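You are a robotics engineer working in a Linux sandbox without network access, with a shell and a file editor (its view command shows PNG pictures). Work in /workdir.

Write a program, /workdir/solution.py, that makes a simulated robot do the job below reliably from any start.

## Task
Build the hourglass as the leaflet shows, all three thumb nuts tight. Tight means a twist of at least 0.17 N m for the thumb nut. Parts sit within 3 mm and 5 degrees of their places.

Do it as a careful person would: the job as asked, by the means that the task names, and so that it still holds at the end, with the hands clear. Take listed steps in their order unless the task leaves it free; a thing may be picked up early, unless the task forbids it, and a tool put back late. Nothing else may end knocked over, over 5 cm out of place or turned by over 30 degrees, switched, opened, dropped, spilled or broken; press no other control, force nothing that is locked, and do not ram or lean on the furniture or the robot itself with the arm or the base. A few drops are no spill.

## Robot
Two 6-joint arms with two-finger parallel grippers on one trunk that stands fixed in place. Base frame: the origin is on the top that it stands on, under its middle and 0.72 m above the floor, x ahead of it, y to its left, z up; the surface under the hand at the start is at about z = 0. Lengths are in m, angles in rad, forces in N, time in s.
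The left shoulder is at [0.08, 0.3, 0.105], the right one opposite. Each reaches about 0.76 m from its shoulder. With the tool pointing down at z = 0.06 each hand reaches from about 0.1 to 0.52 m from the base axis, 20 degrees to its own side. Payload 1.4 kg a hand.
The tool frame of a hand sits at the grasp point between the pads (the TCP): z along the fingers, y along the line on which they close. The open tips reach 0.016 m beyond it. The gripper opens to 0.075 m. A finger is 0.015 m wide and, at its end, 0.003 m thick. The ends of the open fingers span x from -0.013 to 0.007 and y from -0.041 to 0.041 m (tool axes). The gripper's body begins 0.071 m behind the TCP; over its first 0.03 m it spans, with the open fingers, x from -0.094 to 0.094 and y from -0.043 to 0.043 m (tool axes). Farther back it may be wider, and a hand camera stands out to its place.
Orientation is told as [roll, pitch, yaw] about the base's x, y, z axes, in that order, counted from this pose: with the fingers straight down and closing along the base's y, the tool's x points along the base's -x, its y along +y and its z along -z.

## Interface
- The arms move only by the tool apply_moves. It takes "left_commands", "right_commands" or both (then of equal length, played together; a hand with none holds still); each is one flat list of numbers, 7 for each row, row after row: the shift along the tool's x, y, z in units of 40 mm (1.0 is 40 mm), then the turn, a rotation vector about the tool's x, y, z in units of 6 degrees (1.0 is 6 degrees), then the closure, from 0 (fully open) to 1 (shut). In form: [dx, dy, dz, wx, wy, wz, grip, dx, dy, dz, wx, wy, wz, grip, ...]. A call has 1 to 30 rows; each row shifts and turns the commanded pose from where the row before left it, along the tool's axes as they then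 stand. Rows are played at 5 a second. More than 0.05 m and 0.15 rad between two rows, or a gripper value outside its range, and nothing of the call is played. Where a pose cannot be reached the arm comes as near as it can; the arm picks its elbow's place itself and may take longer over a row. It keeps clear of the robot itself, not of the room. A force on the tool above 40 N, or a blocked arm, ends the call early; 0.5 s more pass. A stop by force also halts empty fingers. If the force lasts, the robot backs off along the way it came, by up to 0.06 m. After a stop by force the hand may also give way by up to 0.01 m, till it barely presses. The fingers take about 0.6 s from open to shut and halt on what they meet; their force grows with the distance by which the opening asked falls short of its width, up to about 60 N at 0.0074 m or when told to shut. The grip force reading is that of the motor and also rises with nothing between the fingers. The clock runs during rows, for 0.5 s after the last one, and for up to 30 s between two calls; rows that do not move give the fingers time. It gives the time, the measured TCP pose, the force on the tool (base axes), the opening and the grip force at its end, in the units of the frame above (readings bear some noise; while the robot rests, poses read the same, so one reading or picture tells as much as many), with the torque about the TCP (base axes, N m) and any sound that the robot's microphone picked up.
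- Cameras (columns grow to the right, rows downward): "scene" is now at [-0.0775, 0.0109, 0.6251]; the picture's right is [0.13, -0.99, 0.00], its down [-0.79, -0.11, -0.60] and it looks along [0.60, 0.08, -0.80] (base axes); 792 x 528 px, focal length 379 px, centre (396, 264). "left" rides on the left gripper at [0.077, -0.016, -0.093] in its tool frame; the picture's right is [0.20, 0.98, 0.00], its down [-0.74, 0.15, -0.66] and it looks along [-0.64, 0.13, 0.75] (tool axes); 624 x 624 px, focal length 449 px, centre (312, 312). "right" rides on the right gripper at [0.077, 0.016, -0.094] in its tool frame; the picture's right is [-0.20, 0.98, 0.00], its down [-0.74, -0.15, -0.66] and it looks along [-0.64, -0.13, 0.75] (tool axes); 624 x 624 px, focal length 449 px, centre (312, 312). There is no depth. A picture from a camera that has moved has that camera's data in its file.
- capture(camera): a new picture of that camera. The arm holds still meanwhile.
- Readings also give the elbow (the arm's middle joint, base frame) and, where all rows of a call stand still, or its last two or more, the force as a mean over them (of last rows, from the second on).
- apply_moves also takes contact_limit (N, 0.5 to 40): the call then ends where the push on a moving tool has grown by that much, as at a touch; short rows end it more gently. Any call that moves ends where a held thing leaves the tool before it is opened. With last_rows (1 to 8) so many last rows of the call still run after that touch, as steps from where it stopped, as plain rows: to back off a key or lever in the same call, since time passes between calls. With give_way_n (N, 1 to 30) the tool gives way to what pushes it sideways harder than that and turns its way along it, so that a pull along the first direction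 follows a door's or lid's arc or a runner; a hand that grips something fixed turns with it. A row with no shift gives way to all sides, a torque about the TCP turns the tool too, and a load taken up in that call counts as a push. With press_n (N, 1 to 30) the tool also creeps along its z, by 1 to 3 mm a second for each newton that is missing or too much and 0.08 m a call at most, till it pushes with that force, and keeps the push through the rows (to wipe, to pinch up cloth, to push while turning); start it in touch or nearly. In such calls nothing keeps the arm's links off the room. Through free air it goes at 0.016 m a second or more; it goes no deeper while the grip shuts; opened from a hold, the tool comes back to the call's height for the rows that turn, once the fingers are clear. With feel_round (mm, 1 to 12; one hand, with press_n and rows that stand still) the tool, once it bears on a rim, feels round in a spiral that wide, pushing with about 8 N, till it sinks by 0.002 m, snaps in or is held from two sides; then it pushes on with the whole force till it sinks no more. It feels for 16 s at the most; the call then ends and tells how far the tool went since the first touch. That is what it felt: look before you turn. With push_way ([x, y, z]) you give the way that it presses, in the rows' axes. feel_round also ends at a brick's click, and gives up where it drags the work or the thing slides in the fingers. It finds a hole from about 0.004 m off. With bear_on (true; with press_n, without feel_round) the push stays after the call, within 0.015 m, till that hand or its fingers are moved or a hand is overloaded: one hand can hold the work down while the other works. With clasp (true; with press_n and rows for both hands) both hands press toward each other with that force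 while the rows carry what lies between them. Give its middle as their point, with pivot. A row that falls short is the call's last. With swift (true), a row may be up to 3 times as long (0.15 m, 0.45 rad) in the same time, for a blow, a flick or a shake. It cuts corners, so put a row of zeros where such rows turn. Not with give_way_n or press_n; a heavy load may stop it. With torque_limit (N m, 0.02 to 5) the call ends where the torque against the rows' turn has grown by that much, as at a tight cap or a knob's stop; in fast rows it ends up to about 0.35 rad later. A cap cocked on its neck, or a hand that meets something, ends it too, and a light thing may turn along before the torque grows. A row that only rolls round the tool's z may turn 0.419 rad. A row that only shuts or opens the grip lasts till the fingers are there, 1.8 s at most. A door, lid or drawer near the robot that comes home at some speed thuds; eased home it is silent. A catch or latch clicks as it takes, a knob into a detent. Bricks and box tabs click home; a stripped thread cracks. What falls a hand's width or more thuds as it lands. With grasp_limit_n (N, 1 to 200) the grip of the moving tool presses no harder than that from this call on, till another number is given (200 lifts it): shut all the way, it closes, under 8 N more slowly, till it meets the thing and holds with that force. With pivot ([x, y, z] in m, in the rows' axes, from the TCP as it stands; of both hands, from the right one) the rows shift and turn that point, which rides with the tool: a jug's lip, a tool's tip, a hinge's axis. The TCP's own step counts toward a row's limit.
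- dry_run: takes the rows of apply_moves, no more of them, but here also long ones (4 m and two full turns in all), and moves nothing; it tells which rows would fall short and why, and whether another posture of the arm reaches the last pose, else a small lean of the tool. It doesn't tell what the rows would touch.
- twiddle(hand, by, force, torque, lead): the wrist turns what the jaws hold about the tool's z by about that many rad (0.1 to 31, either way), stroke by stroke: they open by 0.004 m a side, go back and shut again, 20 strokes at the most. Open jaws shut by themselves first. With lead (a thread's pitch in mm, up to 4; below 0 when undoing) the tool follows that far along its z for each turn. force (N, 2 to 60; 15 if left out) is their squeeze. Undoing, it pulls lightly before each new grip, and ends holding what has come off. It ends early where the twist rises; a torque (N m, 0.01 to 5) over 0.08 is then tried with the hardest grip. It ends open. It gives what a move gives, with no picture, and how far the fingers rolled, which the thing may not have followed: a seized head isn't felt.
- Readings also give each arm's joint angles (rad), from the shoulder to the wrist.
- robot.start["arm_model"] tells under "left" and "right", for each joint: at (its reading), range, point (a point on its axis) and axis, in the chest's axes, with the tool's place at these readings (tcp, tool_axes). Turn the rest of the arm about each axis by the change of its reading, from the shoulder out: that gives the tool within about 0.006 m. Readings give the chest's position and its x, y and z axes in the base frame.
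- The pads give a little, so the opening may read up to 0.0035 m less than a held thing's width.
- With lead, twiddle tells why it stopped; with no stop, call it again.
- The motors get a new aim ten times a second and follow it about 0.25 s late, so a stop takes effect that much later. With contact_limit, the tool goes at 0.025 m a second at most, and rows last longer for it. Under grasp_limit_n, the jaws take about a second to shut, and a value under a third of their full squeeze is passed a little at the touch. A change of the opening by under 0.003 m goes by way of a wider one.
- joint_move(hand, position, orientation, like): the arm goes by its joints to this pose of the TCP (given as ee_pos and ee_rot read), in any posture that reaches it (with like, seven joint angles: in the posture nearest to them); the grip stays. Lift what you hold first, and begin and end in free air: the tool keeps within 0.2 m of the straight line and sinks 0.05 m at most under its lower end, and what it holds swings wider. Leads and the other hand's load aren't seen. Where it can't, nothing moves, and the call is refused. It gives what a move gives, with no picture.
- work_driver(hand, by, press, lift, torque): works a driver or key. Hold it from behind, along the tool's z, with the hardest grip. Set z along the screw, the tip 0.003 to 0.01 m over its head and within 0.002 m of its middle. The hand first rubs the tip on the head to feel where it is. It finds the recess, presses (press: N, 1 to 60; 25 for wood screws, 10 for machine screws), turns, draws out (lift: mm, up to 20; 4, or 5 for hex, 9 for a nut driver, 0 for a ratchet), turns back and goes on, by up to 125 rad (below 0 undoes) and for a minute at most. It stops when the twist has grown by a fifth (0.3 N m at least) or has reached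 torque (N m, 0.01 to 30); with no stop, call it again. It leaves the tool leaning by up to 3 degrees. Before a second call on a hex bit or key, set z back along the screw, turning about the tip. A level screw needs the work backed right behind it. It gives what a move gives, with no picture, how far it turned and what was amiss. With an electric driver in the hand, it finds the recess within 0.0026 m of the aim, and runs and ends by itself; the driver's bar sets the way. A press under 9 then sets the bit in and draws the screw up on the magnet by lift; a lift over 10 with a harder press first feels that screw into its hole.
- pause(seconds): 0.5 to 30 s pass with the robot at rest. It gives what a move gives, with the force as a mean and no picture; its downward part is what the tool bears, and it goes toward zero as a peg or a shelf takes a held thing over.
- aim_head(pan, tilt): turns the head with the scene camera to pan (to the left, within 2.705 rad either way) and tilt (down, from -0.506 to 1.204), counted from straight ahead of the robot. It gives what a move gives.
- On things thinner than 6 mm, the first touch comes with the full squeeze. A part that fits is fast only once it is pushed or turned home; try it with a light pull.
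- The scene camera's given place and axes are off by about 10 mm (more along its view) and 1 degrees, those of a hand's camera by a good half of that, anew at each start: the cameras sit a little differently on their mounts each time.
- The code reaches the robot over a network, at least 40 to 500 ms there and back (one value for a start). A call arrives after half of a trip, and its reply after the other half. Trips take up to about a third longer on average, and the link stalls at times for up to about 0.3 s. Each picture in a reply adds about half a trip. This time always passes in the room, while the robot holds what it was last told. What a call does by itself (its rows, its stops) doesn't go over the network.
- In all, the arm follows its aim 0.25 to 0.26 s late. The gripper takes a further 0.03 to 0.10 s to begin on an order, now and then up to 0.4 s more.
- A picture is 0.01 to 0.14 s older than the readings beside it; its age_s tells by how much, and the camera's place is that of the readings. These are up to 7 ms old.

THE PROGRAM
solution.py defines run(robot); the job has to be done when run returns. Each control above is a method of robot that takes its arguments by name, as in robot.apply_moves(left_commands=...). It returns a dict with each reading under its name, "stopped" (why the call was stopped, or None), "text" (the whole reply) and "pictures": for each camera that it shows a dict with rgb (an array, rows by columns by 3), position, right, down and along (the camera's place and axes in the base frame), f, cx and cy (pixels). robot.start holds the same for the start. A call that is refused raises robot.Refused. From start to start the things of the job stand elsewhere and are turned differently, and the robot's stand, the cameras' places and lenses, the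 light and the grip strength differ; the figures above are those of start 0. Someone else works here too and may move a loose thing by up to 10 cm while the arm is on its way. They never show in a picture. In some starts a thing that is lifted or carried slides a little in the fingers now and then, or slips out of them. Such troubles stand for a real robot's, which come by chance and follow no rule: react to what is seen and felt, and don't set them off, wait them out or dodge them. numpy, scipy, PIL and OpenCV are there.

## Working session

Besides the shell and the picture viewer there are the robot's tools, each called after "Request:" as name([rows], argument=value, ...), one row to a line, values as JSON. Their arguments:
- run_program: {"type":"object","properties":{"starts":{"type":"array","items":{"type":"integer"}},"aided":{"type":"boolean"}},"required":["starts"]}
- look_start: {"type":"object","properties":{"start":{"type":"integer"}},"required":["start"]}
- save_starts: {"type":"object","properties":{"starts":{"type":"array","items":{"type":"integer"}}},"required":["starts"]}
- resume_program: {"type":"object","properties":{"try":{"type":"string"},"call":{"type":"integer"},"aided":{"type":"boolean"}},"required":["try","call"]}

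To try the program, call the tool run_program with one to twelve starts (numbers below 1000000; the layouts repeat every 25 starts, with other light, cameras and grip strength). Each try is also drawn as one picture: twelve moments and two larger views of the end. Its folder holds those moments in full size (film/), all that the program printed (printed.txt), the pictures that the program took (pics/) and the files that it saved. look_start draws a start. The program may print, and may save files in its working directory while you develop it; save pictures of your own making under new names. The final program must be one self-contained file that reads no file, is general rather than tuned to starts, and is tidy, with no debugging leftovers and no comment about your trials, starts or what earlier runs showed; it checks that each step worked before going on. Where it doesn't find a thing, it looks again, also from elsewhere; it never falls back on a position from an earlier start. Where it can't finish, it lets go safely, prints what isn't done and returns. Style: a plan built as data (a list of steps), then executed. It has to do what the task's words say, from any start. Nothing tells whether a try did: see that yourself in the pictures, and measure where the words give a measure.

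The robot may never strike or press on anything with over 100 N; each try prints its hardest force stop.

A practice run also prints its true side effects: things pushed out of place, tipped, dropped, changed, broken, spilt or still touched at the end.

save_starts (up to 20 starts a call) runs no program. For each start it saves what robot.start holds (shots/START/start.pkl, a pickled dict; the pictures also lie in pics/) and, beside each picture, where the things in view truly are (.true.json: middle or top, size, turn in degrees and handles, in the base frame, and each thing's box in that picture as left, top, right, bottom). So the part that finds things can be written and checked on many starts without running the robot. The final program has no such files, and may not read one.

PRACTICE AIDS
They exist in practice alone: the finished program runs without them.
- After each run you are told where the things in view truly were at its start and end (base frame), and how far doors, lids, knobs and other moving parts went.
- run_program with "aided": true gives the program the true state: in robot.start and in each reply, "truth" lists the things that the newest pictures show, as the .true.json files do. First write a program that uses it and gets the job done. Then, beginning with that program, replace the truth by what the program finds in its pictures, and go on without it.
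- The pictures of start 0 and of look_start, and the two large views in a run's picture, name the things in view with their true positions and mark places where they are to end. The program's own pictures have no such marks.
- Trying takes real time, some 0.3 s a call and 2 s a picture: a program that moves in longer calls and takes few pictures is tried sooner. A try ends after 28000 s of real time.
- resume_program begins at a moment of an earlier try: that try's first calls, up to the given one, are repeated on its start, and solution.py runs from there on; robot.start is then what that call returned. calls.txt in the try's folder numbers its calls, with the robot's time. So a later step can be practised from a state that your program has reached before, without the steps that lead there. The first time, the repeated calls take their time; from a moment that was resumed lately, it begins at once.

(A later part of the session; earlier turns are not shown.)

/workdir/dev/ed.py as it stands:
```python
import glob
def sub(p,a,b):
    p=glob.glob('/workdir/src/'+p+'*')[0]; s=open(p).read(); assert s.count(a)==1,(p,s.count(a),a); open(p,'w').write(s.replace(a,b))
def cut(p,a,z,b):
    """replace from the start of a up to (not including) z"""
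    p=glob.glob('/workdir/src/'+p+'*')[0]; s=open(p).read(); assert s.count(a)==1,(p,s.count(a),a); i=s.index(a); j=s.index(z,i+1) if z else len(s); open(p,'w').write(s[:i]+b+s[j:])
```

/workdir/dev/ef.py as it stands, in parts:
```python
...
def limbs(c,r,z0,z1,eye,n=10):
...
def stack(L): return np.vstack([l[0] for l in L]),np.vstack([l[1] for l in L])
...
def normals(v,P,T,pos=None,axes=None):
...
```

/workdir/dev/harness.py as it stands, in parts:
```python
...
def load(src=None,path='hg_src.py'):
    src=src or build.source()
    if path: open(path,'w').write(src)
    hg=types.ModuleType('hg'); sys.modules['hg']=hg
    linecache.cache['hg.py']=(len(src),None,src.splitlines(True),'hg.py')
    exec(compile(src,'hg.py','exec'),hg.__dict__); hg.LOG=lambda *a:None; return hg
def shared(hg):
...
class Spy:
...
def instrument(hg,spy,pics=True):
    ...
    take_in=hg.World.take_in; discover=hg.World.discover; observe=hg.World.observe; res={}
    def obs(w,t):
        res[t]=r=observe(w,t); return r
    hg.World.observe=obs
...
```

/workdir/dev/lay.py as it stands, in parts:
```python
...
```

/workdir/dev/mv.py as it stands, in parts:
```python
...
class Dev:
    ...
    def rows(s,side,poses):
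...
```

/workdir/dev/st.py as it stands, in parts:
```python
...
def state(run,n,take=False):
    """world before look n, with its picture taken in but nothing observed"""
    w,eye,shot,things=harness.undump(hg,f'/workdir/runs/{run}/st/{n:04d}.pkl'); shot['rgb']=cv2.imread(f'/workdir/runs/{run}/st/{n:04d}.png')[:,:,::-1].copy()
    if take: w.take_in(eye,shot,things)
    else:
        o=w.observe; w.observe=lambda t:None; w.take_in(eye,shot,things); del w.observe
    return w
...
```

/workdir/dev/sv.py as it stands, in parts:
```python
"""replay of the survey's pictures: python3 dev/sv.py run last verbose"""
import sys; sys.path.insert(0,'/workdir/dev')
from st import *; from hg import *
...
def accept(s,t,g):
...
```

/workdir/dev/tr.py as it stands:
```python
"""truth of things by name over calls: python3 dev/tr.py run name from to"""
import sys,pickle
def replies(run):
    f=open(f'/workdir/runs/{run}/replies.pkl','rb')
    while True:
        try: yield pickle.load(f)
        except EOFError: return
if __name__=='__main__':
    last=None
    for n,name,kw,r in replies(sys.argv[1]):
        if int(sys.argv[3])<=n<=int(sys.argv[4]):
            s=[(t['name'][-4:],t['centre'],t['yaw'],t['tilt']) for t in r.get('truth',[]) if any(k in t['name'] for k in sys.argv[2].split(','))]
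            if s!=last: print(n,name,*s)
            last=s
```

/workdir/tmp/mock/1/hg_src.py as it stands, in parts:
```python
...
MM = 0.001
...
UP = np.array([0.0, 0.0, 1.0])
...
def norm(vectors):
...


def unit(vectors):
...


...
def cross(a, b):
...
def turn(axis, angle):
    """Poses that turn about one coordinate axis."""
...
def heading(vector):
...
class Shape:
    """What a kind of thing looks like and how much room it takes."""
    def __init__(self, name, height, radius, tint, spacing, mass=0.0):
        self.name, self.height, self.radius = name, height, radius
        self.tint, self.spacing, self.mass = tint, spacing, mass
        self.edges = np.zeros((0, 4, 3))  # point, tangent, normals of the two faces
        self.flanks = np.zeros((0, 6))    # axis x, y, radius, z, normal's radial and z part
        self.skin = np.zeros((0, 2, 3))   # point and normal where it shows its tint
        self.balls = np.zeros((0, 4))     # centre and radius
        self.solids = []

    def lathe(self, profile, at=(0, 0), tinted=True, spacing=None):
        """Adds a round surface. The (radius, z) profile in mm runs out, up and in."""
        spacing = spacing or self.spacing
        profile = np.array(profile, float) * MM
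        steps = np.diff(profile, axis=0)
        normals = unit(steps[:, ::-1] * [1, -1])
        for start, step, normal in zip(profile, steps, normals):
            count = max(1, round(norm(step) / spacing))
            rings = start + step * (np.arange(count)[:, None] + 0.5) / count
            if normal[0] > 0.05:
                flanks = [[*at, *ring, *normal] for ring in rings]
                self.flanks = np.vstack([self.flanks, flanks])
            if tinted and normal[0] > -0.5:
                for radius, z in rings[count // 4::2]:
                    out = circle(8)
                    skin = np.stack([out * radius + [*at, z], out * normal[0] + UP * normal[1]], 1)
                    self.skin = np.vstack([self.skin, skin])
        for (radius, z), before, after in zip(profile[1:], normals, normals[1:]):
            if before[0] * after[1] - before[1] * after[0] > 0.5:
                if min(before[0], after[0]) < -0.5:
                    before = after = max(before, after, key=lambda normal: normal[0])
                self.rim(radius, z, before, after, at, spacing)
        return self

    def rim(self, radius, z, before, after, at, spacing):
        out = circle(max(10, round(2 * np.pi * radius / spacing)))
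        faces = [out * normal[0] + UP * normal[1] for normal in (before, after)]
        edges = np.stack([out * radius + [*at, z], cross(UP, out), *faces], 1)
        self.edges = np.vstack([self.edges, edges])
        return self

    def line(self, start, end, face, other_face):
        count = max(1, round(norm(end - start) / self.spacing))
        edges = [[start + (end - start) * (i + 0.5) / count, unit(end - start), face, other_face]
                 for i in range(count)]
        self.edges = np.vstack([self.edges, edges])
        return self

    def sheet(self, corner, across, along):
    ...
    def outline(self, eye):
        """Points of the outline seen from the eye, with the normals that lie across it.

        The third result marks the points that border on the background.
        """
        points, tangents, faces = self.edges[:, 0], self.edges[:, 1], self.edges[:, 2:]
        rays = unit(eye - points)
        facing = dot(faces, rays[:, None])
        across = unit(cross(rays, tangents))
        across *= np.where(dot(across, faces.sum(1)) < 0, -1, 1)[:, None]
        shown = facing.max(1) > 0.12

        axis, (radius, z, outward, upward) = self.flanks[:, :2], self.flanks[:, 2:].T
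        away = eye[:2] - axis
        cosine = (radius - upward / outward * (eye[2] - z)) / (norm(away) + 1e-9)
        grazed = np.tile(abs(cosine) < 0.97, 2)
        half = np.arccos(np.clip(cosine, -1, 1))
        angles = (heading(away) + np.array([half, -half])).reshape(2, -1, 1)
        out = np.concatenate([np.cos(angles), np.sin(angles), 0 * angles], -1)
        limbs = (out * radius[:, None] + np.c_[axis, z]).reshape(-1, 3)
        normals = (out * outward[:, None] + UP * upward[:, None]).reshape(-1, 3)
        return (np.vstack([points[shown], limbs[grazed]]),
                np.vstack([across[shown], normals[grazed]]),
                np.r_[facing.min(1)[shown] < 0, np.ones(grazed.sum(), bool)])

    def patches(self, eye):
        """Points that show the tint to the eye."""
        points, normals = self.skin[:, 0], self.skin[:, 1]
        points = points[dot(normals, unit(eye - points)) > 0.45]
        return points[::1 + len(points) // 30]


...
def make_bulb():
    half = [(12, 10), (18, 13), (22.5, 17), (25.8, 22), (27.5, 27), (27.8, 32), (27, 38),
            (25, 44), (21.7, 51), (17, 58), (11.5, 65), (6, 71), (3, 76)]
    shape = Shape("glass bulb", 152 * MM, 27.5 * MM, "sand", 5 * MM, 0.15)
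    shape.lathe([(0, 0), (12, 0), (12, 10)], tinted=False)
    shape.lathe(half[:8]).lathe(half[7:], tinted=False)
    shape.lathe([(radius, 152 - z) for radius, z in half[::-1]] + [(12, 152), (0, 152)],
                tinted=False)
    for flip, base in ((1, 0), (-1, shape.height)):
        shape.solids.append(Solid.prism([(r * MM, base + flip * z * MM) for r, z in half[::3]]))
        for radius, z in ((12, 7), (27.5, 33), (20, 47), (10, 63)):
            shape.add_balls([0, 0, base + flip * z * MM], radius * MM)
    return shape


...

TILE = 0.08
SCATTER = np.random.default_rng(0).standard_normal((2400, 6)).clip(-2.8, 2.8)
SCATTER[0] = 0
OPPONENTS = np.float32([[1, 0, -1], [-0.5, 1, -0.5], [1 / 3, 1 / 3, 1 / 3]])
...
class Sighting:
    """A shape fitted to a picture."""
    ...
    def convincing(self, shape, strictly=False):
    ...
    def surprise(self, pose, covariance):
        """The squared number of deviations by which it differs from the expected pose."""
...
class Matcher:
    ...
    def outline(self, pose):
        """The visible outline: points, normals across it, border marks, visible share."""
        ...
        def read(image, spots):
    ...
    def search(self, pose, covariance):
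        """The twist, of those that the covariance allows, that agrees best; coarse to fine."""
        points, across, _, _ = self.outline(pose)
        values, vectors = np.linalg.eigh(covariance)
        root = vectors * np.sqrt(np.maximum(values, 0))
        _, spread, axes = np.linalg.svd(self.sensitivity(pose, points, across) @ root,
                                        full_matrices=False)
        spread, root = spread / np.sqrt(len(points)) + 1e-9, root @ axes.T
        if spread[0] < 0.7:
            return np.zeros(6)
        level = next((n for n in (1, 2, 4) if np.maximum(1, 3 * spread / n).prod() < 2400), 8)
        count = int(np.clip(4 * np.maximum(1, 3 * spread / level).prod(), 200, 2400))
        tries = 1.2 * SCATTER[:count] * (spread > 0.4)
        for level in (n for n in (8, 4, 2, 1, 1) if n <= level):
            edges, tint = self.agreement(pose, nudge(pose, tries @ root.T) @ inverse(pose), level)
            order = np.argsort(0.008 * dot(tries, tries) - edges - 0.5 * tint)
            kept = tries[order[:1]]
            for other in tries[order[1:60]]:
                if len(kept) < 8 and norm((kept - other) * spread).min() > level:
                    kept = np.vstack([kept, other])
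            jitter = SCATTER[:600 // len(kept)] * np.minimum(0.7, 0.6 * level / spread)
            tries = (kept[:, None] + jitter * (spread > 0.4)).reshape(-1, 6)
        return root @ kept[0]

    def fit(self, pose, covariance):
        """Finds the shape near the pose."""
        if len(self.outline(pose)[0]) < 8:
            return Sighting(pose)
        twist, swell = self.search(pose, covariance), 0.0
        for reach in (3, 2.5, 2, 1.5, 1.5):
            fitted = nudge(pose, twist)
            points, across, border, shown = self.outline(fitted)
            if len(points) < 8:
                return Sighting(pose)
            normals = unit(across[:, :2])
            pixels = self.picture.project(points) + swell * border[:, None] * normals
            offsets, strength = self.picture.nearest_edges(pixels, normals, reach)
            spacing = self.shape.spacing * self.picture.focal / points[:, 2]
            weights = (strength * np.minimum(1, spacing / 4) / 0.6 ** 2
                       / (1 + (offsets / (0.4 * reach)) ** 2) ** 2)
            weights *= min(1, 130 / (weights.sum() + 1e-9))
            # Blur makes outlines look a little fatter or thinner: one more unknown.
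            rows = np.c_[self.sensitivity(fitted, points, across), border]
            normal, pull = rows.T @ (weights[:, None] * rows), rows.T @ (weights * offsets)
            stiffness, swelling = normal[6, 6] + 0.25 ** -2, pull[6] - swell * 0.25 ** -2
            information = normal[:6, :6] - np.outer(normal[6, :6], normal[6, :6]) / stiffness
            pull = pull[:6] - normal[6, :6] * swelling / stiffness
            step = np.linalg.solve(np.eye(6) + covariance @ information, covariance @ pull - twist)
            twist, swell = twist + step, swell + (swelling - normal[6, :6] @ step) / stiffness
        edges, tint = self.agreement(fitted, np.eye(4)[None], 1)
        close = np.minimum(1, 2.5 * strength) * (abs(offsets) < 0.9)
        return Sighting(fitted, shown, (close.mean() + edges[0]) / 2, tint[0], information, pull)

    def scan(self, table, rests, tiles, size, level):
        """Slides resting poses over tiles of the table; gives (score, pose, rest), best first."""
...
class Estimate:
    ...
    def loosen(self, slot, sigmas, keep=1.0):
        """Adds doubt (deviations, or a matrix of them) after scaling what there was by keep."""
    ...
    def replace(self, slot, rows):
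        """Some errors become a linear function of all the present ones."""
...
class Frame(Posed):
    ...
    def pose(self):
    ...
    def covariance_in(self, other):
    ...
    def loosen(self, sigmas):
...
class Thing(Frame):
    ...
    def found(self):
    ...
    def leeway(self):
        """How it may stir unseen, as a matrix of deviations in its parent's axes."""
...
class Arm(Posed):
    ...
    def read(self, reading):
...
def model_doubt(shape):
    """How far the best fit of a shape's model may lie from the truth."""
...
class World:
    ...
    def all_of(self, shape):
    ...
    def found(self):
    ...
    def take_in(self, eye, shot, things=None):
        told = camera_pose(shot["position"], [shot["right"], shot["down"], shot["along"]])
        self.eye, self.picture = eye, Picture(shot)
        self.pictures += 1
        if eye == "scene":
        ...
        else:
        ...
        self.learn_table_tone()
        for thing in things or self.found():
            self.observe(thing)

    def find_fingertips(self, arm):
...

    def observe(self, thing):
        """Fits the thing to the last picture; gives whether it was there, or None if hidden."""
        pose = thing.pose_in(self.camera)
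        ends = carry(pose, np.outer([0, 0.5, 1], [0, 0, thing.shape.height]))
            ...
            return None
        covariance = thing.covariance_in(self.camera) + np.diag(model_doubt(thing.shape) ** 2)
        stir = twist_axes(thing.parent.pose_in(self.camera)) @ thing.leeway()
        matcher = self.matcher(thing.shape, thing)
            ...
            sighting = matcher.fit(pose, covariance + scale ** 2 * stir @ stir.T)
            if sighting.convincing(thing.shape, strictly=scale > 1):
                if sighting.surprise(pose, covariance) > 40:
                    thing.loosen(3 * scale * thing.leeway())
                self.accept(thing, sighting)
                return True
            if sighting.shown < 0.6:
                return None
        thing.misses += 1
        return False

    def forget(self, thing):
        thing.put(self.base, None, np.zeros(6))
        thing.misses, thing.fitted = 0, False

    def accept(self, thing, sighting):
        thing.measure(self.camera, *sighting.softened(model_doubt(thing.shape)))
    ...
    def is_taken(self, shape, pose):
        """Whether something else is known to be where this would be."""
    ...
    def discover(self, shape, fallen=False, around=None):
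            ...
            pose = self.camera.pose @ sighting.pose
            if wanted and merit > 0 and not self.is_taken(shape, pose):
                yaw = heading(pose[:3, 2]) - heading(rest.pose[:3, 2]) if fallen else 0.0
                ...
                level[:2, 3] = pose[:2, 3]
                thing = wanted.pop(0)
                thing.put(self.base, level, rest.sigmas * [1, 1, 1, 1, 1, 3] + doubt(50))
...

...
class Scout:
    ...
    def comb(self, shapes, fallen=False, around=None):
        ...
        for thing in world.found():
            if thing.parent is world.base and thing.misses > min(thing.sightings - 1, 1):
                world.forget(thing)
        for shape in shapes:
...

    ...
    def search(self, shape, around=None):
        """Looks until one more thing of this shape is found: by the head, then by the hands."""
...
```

```bash
cd /workdir; cat > tmp/e1.py <<'E'
import sys; sys.path.insert(0,'/workdir/dev')
from ed import *
sub('20','''        self.flanks = np.zeros((0, 6)) ''','''        self.crisp = np.zeros(0, bool)    # which edges show against the shape itself
        self.glass = None                 # the (radius, z) profile of a body of glass
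        self.flanks = np.zeros((0, 6)) ''')
cut('20','''            if before[0] * after[1] - before[1] * after[0] > 0.5:''','''    def rim(''','''            bend = before[0] * after[1] - before[1] * after[0]
            if bend > 0.1:
                if min(before[0], after[0]) < -0.5:
                    before = after = max(before, after, key=lambda normal: normal[0])
                self.rim(radius, z, before, after, at, spacing, bend > 0.8)
        return self

    def add_edges(self, edges, crisp=True):
        self.edges = np.vstack([self.edges, edges])
        self.crisp = np.r_[self.crisp, np.full(len(edges), crisp)]
        return self

''')
sub('20','def rim(self, radius, z, before, after, at, spacing):','def rim(self, radius, z, before, after, at, spacing, crisp=True):')
sub('20','''        edges = np.stack([out * radius + [*at, z], cross(UP, out), *faces], 1)
        self.edges = np.vstack([self.edges, edges])
        return self
''','''        return self.add_edges(np.stack([out * radius + [*at, z], cross(UP, out), *faces], 1), crisp)
''')
sub('20','''                 for i in range(count)]
        self.edges = np.vstack([self.edges, edges])
        return self
''','''                 for i in range(count)]
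        return self.add_edges(edges)
''')
sub('20','''        shown = facing.max(1) > 0.12
''','''        border = facing.min(1) < 0
        shown = np.where(self.crisp, facing.max(1) > 0.12, border & (facing.max(1) > 0))
''')
cut('20','''        return (np.vstack([points[shown], limbs''','''    def patches''','''        points = np.vstack([points[shown], limbs[grazed]])
        kept = slice(None) if self.glass is None else ~self.against_glass(eye, points)
        return (points[kept], np.vstack([across[shown], normals[grazed]])[kept],
                np.r_[border[shown], np.ones(grazed.sum(), bool)][kept])

    def against_glass(self, eye, points):
        """Which points have the glass body in front of or behind them."""
        spots = points + np.linspace(-0.12, 0.12, 41)[:, None, None] * unit(eye - points)
        radii = np.interp(spots[..., 2], *self.glass.T[::-1], left=0, right=0)
        return (norm(spots[..., :2]) < radii - 0.5 * MM).any(0)

''')
cut('20','''    half = [(12, 10)''','''    for flip, base''','''    half = [(0, 0), (10.5, 0), (12, 1.2), (12, 11.1), (23.4, 14.1), (27.7, 21.3), (28.2, 34.3),
            (23.7, 47), (9.4, 65.3), (3.2, 72.2)]
    profile = half + [(radius, 152 - z) for radius, z in half[::-1]]
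    shape = Shape("glass bulb", 152 * MM, 27.5 * MM, "sand", 4 * MM, 0.15).lathe(profile)
    shape.glass = np.array(profile) * MM
    shape.skin = shape.skin[abs(shape.skin[:, 0, 2] - 28 * MM) < 14 * MM]
''')
sub('20','for r, z in half[::3]]))','for r, z in half[4:]]))')

# search gives several candidates; the fit refines until it converges
sub('40','''"""The twist, of those that the covariance allows, that agrees best; coarse to fine."""''',
 '''"""A few twists, of those that the covariance allows, that agree best; coarse to fine."""''')
sub('40','''            return np.zeros(6)
        level''','''            return np.zeros((1, 6))
        level''')
sub('40','''        return root @ kept[0]
''','''        return kept[:4] @ root.T
''')
cut('40','''        """Finds the shape near the pose."""''','''            fitted = nudge''','''        """Finds the shape near the pose."""
        best = Sighting(pose)
        for twist in self.search(pose, covariance) if len(self.outline(pose)[0]) >= 8 else ():
            best = max(best, self.refine(pose, covariance, twist), key=lambda s: s.support)
            if best.support > SURE:
                break
        return best

    def refine(self, pose, covariance, twist):
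        """Draws the outline onto the nearest edges."""
        swell, reach = 0.0, 4.0
        for _ in range(14):
''')
sub('40','''            twist, swell = twist + step, swell + (swelling - normal[6, :6] @ step) / stiffness
''','''            twist, swell = twist + step, swell + (swelling - normal[6, :6] @ step) / stiffness
            if abs(rows[:, :6] @ step).max() < 0.15 * reach:
                if reach < 2:
                    break
                reach -= 1.25
''')
sub('40','''TILE = 0.08
''','''TILE = 0.08
SURE = 0.78   # a share of the outline on edges that leaves no doubt
''')
sub('70','''        for thing in things or self.found():
            self.observe(thing)
''','''        for thing in [thing for thing in things or self.found() if not self.observe(thing, True)]:
            self.observe(thing)
''')
cut('70','''    def observe(''','''        pose = thing.pose_in''','''    def observe(self, thing, only_if_sure=False):
        """Fits the thing to the last picture; gives whether it was there, or None if hidden."""
''')
sub('70','''        covariance = thing.covariance_in(self.camera) + np.diag(model_doubt(thing.shape) ** 2)
''','''        if self.eye != "scene" and not thing.seen_near and only_if_sure:
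            thing.loosen(thing.leeway())
        covariance = thing.covariance_in(self.camera) + np.diag(model_doubt(thing.shape) ** 2)
''')
sub('70','''            if sighting.convincing(thing.shape, strictly=scale > 1):
                if sighting.surprise(pose, covariance) > 40:
''','''            if only_if_sure and not (sighting.convincing(thing.shape) and sighting.support > SURE
                                     and sighting.surprise(pose, covariance) < 25):
                return None
            if sighting.convincing(thing.shape, strictly=scale > 1):
                if sighting.surprise(pose, covariance) > 40:
''')
cut('70','''            if wanted and merit > 0 and not''','''                thing = wanted.pop(0)''','''            level = turn(Z, heading(pose[:3, 0]) * bool(rest.sigmas[5])) @ rest.pose
            if fallen:
                level = turn(Z, heading(pose[:3, 2]) - heading(rest.pose[:3, 2])) @ rest.pose
            elif rest.sigmas[5]:
                level = turn(Z, heading(pose[:3, 0]))
            level[:2, 3] = pose[:2, 3]
            if wanted and merit > 0 and not self.is_taken(shape, pose):
''')
sub('70','''            level = turn(Z, heading(pose[:3, 0]) * bool(rest.sigmas[5])) @ rest.pose
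''','''            level = rest.pose.copy()
''')
sub('70','''                self.accept(thing, sighting)

    def candidates''','''                self.accept(thing, sighting)
                if self.is_double(thing):
                    self.forget(thing)
                    wanted.append(thing)

    def is_double(self, thing):
        """Whether it has turned out to be a thing that was found before."""
        return any(other is not thing and other.found and other.sightings >= thing.sightings
                   and norm(other.middle - thing.middle) < 1.2 * min(thing.shape.radius, 6 * MM + thing.shape.height / 4)
                   for other in self.all_of(thing.shape))

    def candidates''')
sub('70',' < 1.2 * min(thing.shape.radius, 6 * MM + thing.shape.height / 4)',' < 11 * MM')
sub('90','''            if thing.parent is world.base and thing.misses > min(thing.sightings - 1, 1):
''','''            if thing.parent is world.base and (thing.misses > min(thing.sightings - 1, 1)
                                               or world.is_double(thing)):
''')
s=open('/workdir/dev/harness.py').read()
s=s.replace("def obs(w,t):\n        res[t]=r=observe(w,t)","def obs(w,t,*a):\n        res[t]=r=observe(w,t,*a)")
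open('/workdir/dev/harness.py','w').write(s)
s=open('/workdir/dev/st.py').read()
s=s.replace("lambda t:None","lambda *a:None")
open('/workdir/dev/st.py','w').write(s)
E
python3 tmp/e1.py; python3 dev/sv.py 010_start3 25 v | sed -n '/^14 scene/,$p' | cut -c1-260
```

```text
14 scene 1.7s foot(2,0,-0) top(1,-1,0) leaf(6,-2,0) boar(3,0,0) bulb(6,4,-1) colu(4,2,0) coll(1,1,-1) nut(3,1,0) colu(1,0,2) coll(2,-0,-0) nut(1,-1,0) colu(4,1,-0) coll(2,-1,-1) nut(2,-0,0) ring(2,2,0)
       foot(3,-2,-0) shown 0.98 sup 0.88 tint 0.69 surprise 6 foot(3,-2,-0)
       leaf(6,-4,0) shown 0.32 sup 0.94 tint 0.69 surprise 0 foot(3,-2,-0)
       boar(4,-2,0) shown 0.64 sup 0.96 tint 0.89 surprise 0 foot(3,-2,-0)
       nut(4,-1,0) shown 1.00 sup 0.98 tint 0.59 surprise 1 foot(3,-2,-0)
       colu(2,-2,2) shown 0.40 sup 0.99 tint 0.86 surprise 0 foot(3,-2,-0)
       coll(2,-2,-0) shown 1.00 sup 0.84 tint 0.86 surprise 0 foot(3,-2,-0)
       colu(4,-2,0) shown 0.64 sup 0.93 tint 0.75 surprise 0 foot(3,-1,-0)
       coll(2,-2,-1) shown 1.00 sup 0.84 tint 0.85 surprise 0 foot(3,-2,-0)
       nut(2,-3,0) shown 0.37 sup 0.98 tint 0.42 surprise 1 foot(3,-1,-0)
       ring(4,0,-0) shown 1.00 sup 0.96 tint 0.88 surprise 0 foot(3,-1,-0)
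       bulb(10,3,-4) shown 0.65 sup 0.76 tint 0.49 surprise 6 foot(3,-1,-0)
16 left 2.4s foot(3,-1,-0) ~top(1,-2,0) leaf(6,-4,0) boar(4,-2,0) bulb(10,3,-4) ~colu(5,-1,-0) ~coll(1,-1,-1) nut(3,-1,0) colu(3,-1,1) coll(2,-2,-0) ~nut(1,-1,0) colu(4,-1,-0) coll(2,-2,-1) nut(1,-3,0) ring(4,0,-0)
       boar(5,-4,0) shown 0.58 sup 0.79 tint 0.60 surprise 15 foot(4,-4,-0)
       nut(6,-6,0) shown 1.00 sup 0.98 tint 0.44 surprise 14 foot(5,-7,-0)
       colu(7,-9,0) shown 1.00 sup 0.86 tint 0.73 surprise 19 foot(6,-8,-0)
       foot(7,-10,-0) shown 0.95 sup 0.78 tint 0.59 surprise 11 foot(7,-10,-0)
       bulb(16,-9,-3) shown 1.00 sup 0.76 tint 0.57 surprise 22 foot(7,-11,-0)
       ring(11,-9,-0) shown 0.30 sup 0.88 tint 0.48 surprise 15 foot(7,-11,-0)
       ring(189,109,-0) shown 0.93 sup 0.81 tint 0.43 surprise 3 foot(7,-11,-0)
18 left 2.3s foot(7,-11,-0) ~top(1,-8,0) ~leaf(7,-16,0) boar(9,-15,0) bulb(16,-10,-1) ~colu(11,-13,-0) ~coll(4,-6,-1) nut(9,-8,0) ~colu(9,-14,2) ~coll(4,-9,-0) ~nut(2,-6,0) colu(10,-13,-0) ~coll(3,-10,-1) ~nut(4,-9,0) ring(12,-9,-0) ring(189,109,-0)
       foot(8,-11,-0) shown 0.96 sup 0.84 tint 0.71 surprise 11 foot(8,-11,-0)
       top(1,-8,0) shown 0.66 sup 0.87 tint 0.01 surprise 4 foot(8,-11,-0)
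       leaf(6,-17,0) shown 0.36 sup 0.96 tint 0.72 surprise 2 foot(8,-11,-0)
       nut(10,-8,0) shown 1.00 sup 0.98 tint 0.75 surprise 3 foot(8,-11,-0)
       coll(4,-8,-0) shown 1.00 sup 0.81 tint 0.67 surprise 2 foot(8,-11,-0)
       coll(3,-10,-1) shown 1.00 sup 0.79 tint 0.70 surprise 1 foot(8,-11,-0)
       nut(4,-9,0) shown 0.54 sup 0.97 tint 0.75 surprise 1 foot(8,-11,-0)
       coll(6,-4,-1) shown 0.94 sup 0.70 tint 0.77 surprise 5 foot(8,-11,-0)
21 left 0.6s foot(8,-11,-0) top(1,-8,0) leaf(6,-17,0) ~boar(9,-16,0) ~bulb(17,-10,-1) ~colu(12,-14,-0) coll(6,-4,-1) nut(10,-8,0) ~colu(9,-14,2) coll(4,-9,-0) ~nut(3,-6,0) ~colu(11,-13,-0) coll(3,-11,-1) nut(4,-9,0) ~ring(13,-9,-0) ~ring(191,108,-0)
       top(1,-7,0) shown 0.75 sup 0.93 tint 0.04 surprise 9 foot(8,-11,-0)
       coll(6,-3,-1) shown 1.00 sup 0.79 tint 0.88 surprise 0 foot(8,-11,-0)
       coll(4,-8,-0) shown 0.44 sup 0.84 tint 0.79 surprise 4 foot(8,-11,-0)
       nut(3,-4,-0) shown 1.00 sup 0.98 tint 0.71 surprise 1 foot(8,-11,-0)
       nut(4,-8,0) shown 1.00 sup 0.98 tint 0.53 surprise 5 foot(8,-11,-0)
23 left 0.3s ~foot(8,-11,-0) top(0,-7,0) ~leaf(6,-17,0) ~boar(10,-16,0) ~bulb(18,-11,-1) ~colu(12,-14,-0) coll(6,-4,-1) ~nut(10,-8,0) ~colu(10,-15,2) coll(4,-8,-0) nut(3,-4,-0) ~colu(11,-14,-0) ~coll(3,-10,-1) nut(4,-8,0) ~ring(13,-10,-0) ~ring(192,108,-0)
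       boar(10,-16,-0) shown 0.56 sup 0.95 tint 0.81 surprise 0 foot(8,-11,-0)
       bulb(17,-12,-0) shown 0.55 sup 0.87 tint 0.00 surprise 5 foot(8,-11,-0)
       colu(13,-15,-0) shown 1.00 sup 0.95 tint 0.48 surprise 1 foot(8,-11,-0)
       colu(12,-15,-0) shown 1.00 sup 0.94 tint 0.69 surprise 6 foot(8,-11,-0)
       colu(11,-14,-0) shown 0.90 sup 0.94 tint 0.67 surprise 2 foot(9,-11,-0)
25 left 0.6s ~foot(9,-11,-0) ~top(1,-7,0) ~leaf(6,-17,0) boar(10,-16,-0) bulb(17,-12,-0) colu(13,-16,-0) ~coll(6,-4,-1) ~nut(10,-8,0) colu(12,-15,-0) ~coll(4,-9,-0) ~nut(3,-4,-0) colu(11,-14,-0) ~coll(3,-11,-1) ~nut(4,-8,0) ~ring(13,-10,-0) ~ring(192,108,-0)
[[-1.39 -0.29 -1.33 -2.4   2.03  1.75]
 [-0.03  0.02  0.05 -0.05  0.01  0.11]
 [ 0.    0.04  0.13  0.43  0.39 -0.05]] [ 4.1  0.9 -3.5]
```

```bash
cd /workdir; ls; wc -l src/*; ls runs | tail -20; cat solution.py
```

```text
build
dev
pics
runs
shots
solution.py
src
start0
tmp
    27 src/00_head.py
   142 src/10_geometry.py
   235 src/20_shapes.py
    75 src/30_kinematics.py
   253 src/40_vision.py
   145 src/50_estimate.py
   124 src/60_arm.py
   275 src/70_world.py
   122 src/80_room.py
   187 src/82_motion.py
   210 src/85_grasp.py
   150 src/90_scout.py
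   324 src/92_skills.py
    53 src/95_plan.py
  2322 total
003_start0
004_start1
004_start4
004_start7
004_start8
005_start1
005_start9
006_start1
008_start1
008_start26
008_start9
009_start9
010_start1
010_start3
010_start9
import sys
sys.path.insert(0, '/workdir/dev')
import harness
def run(robot):
    harness.run(robot)
```

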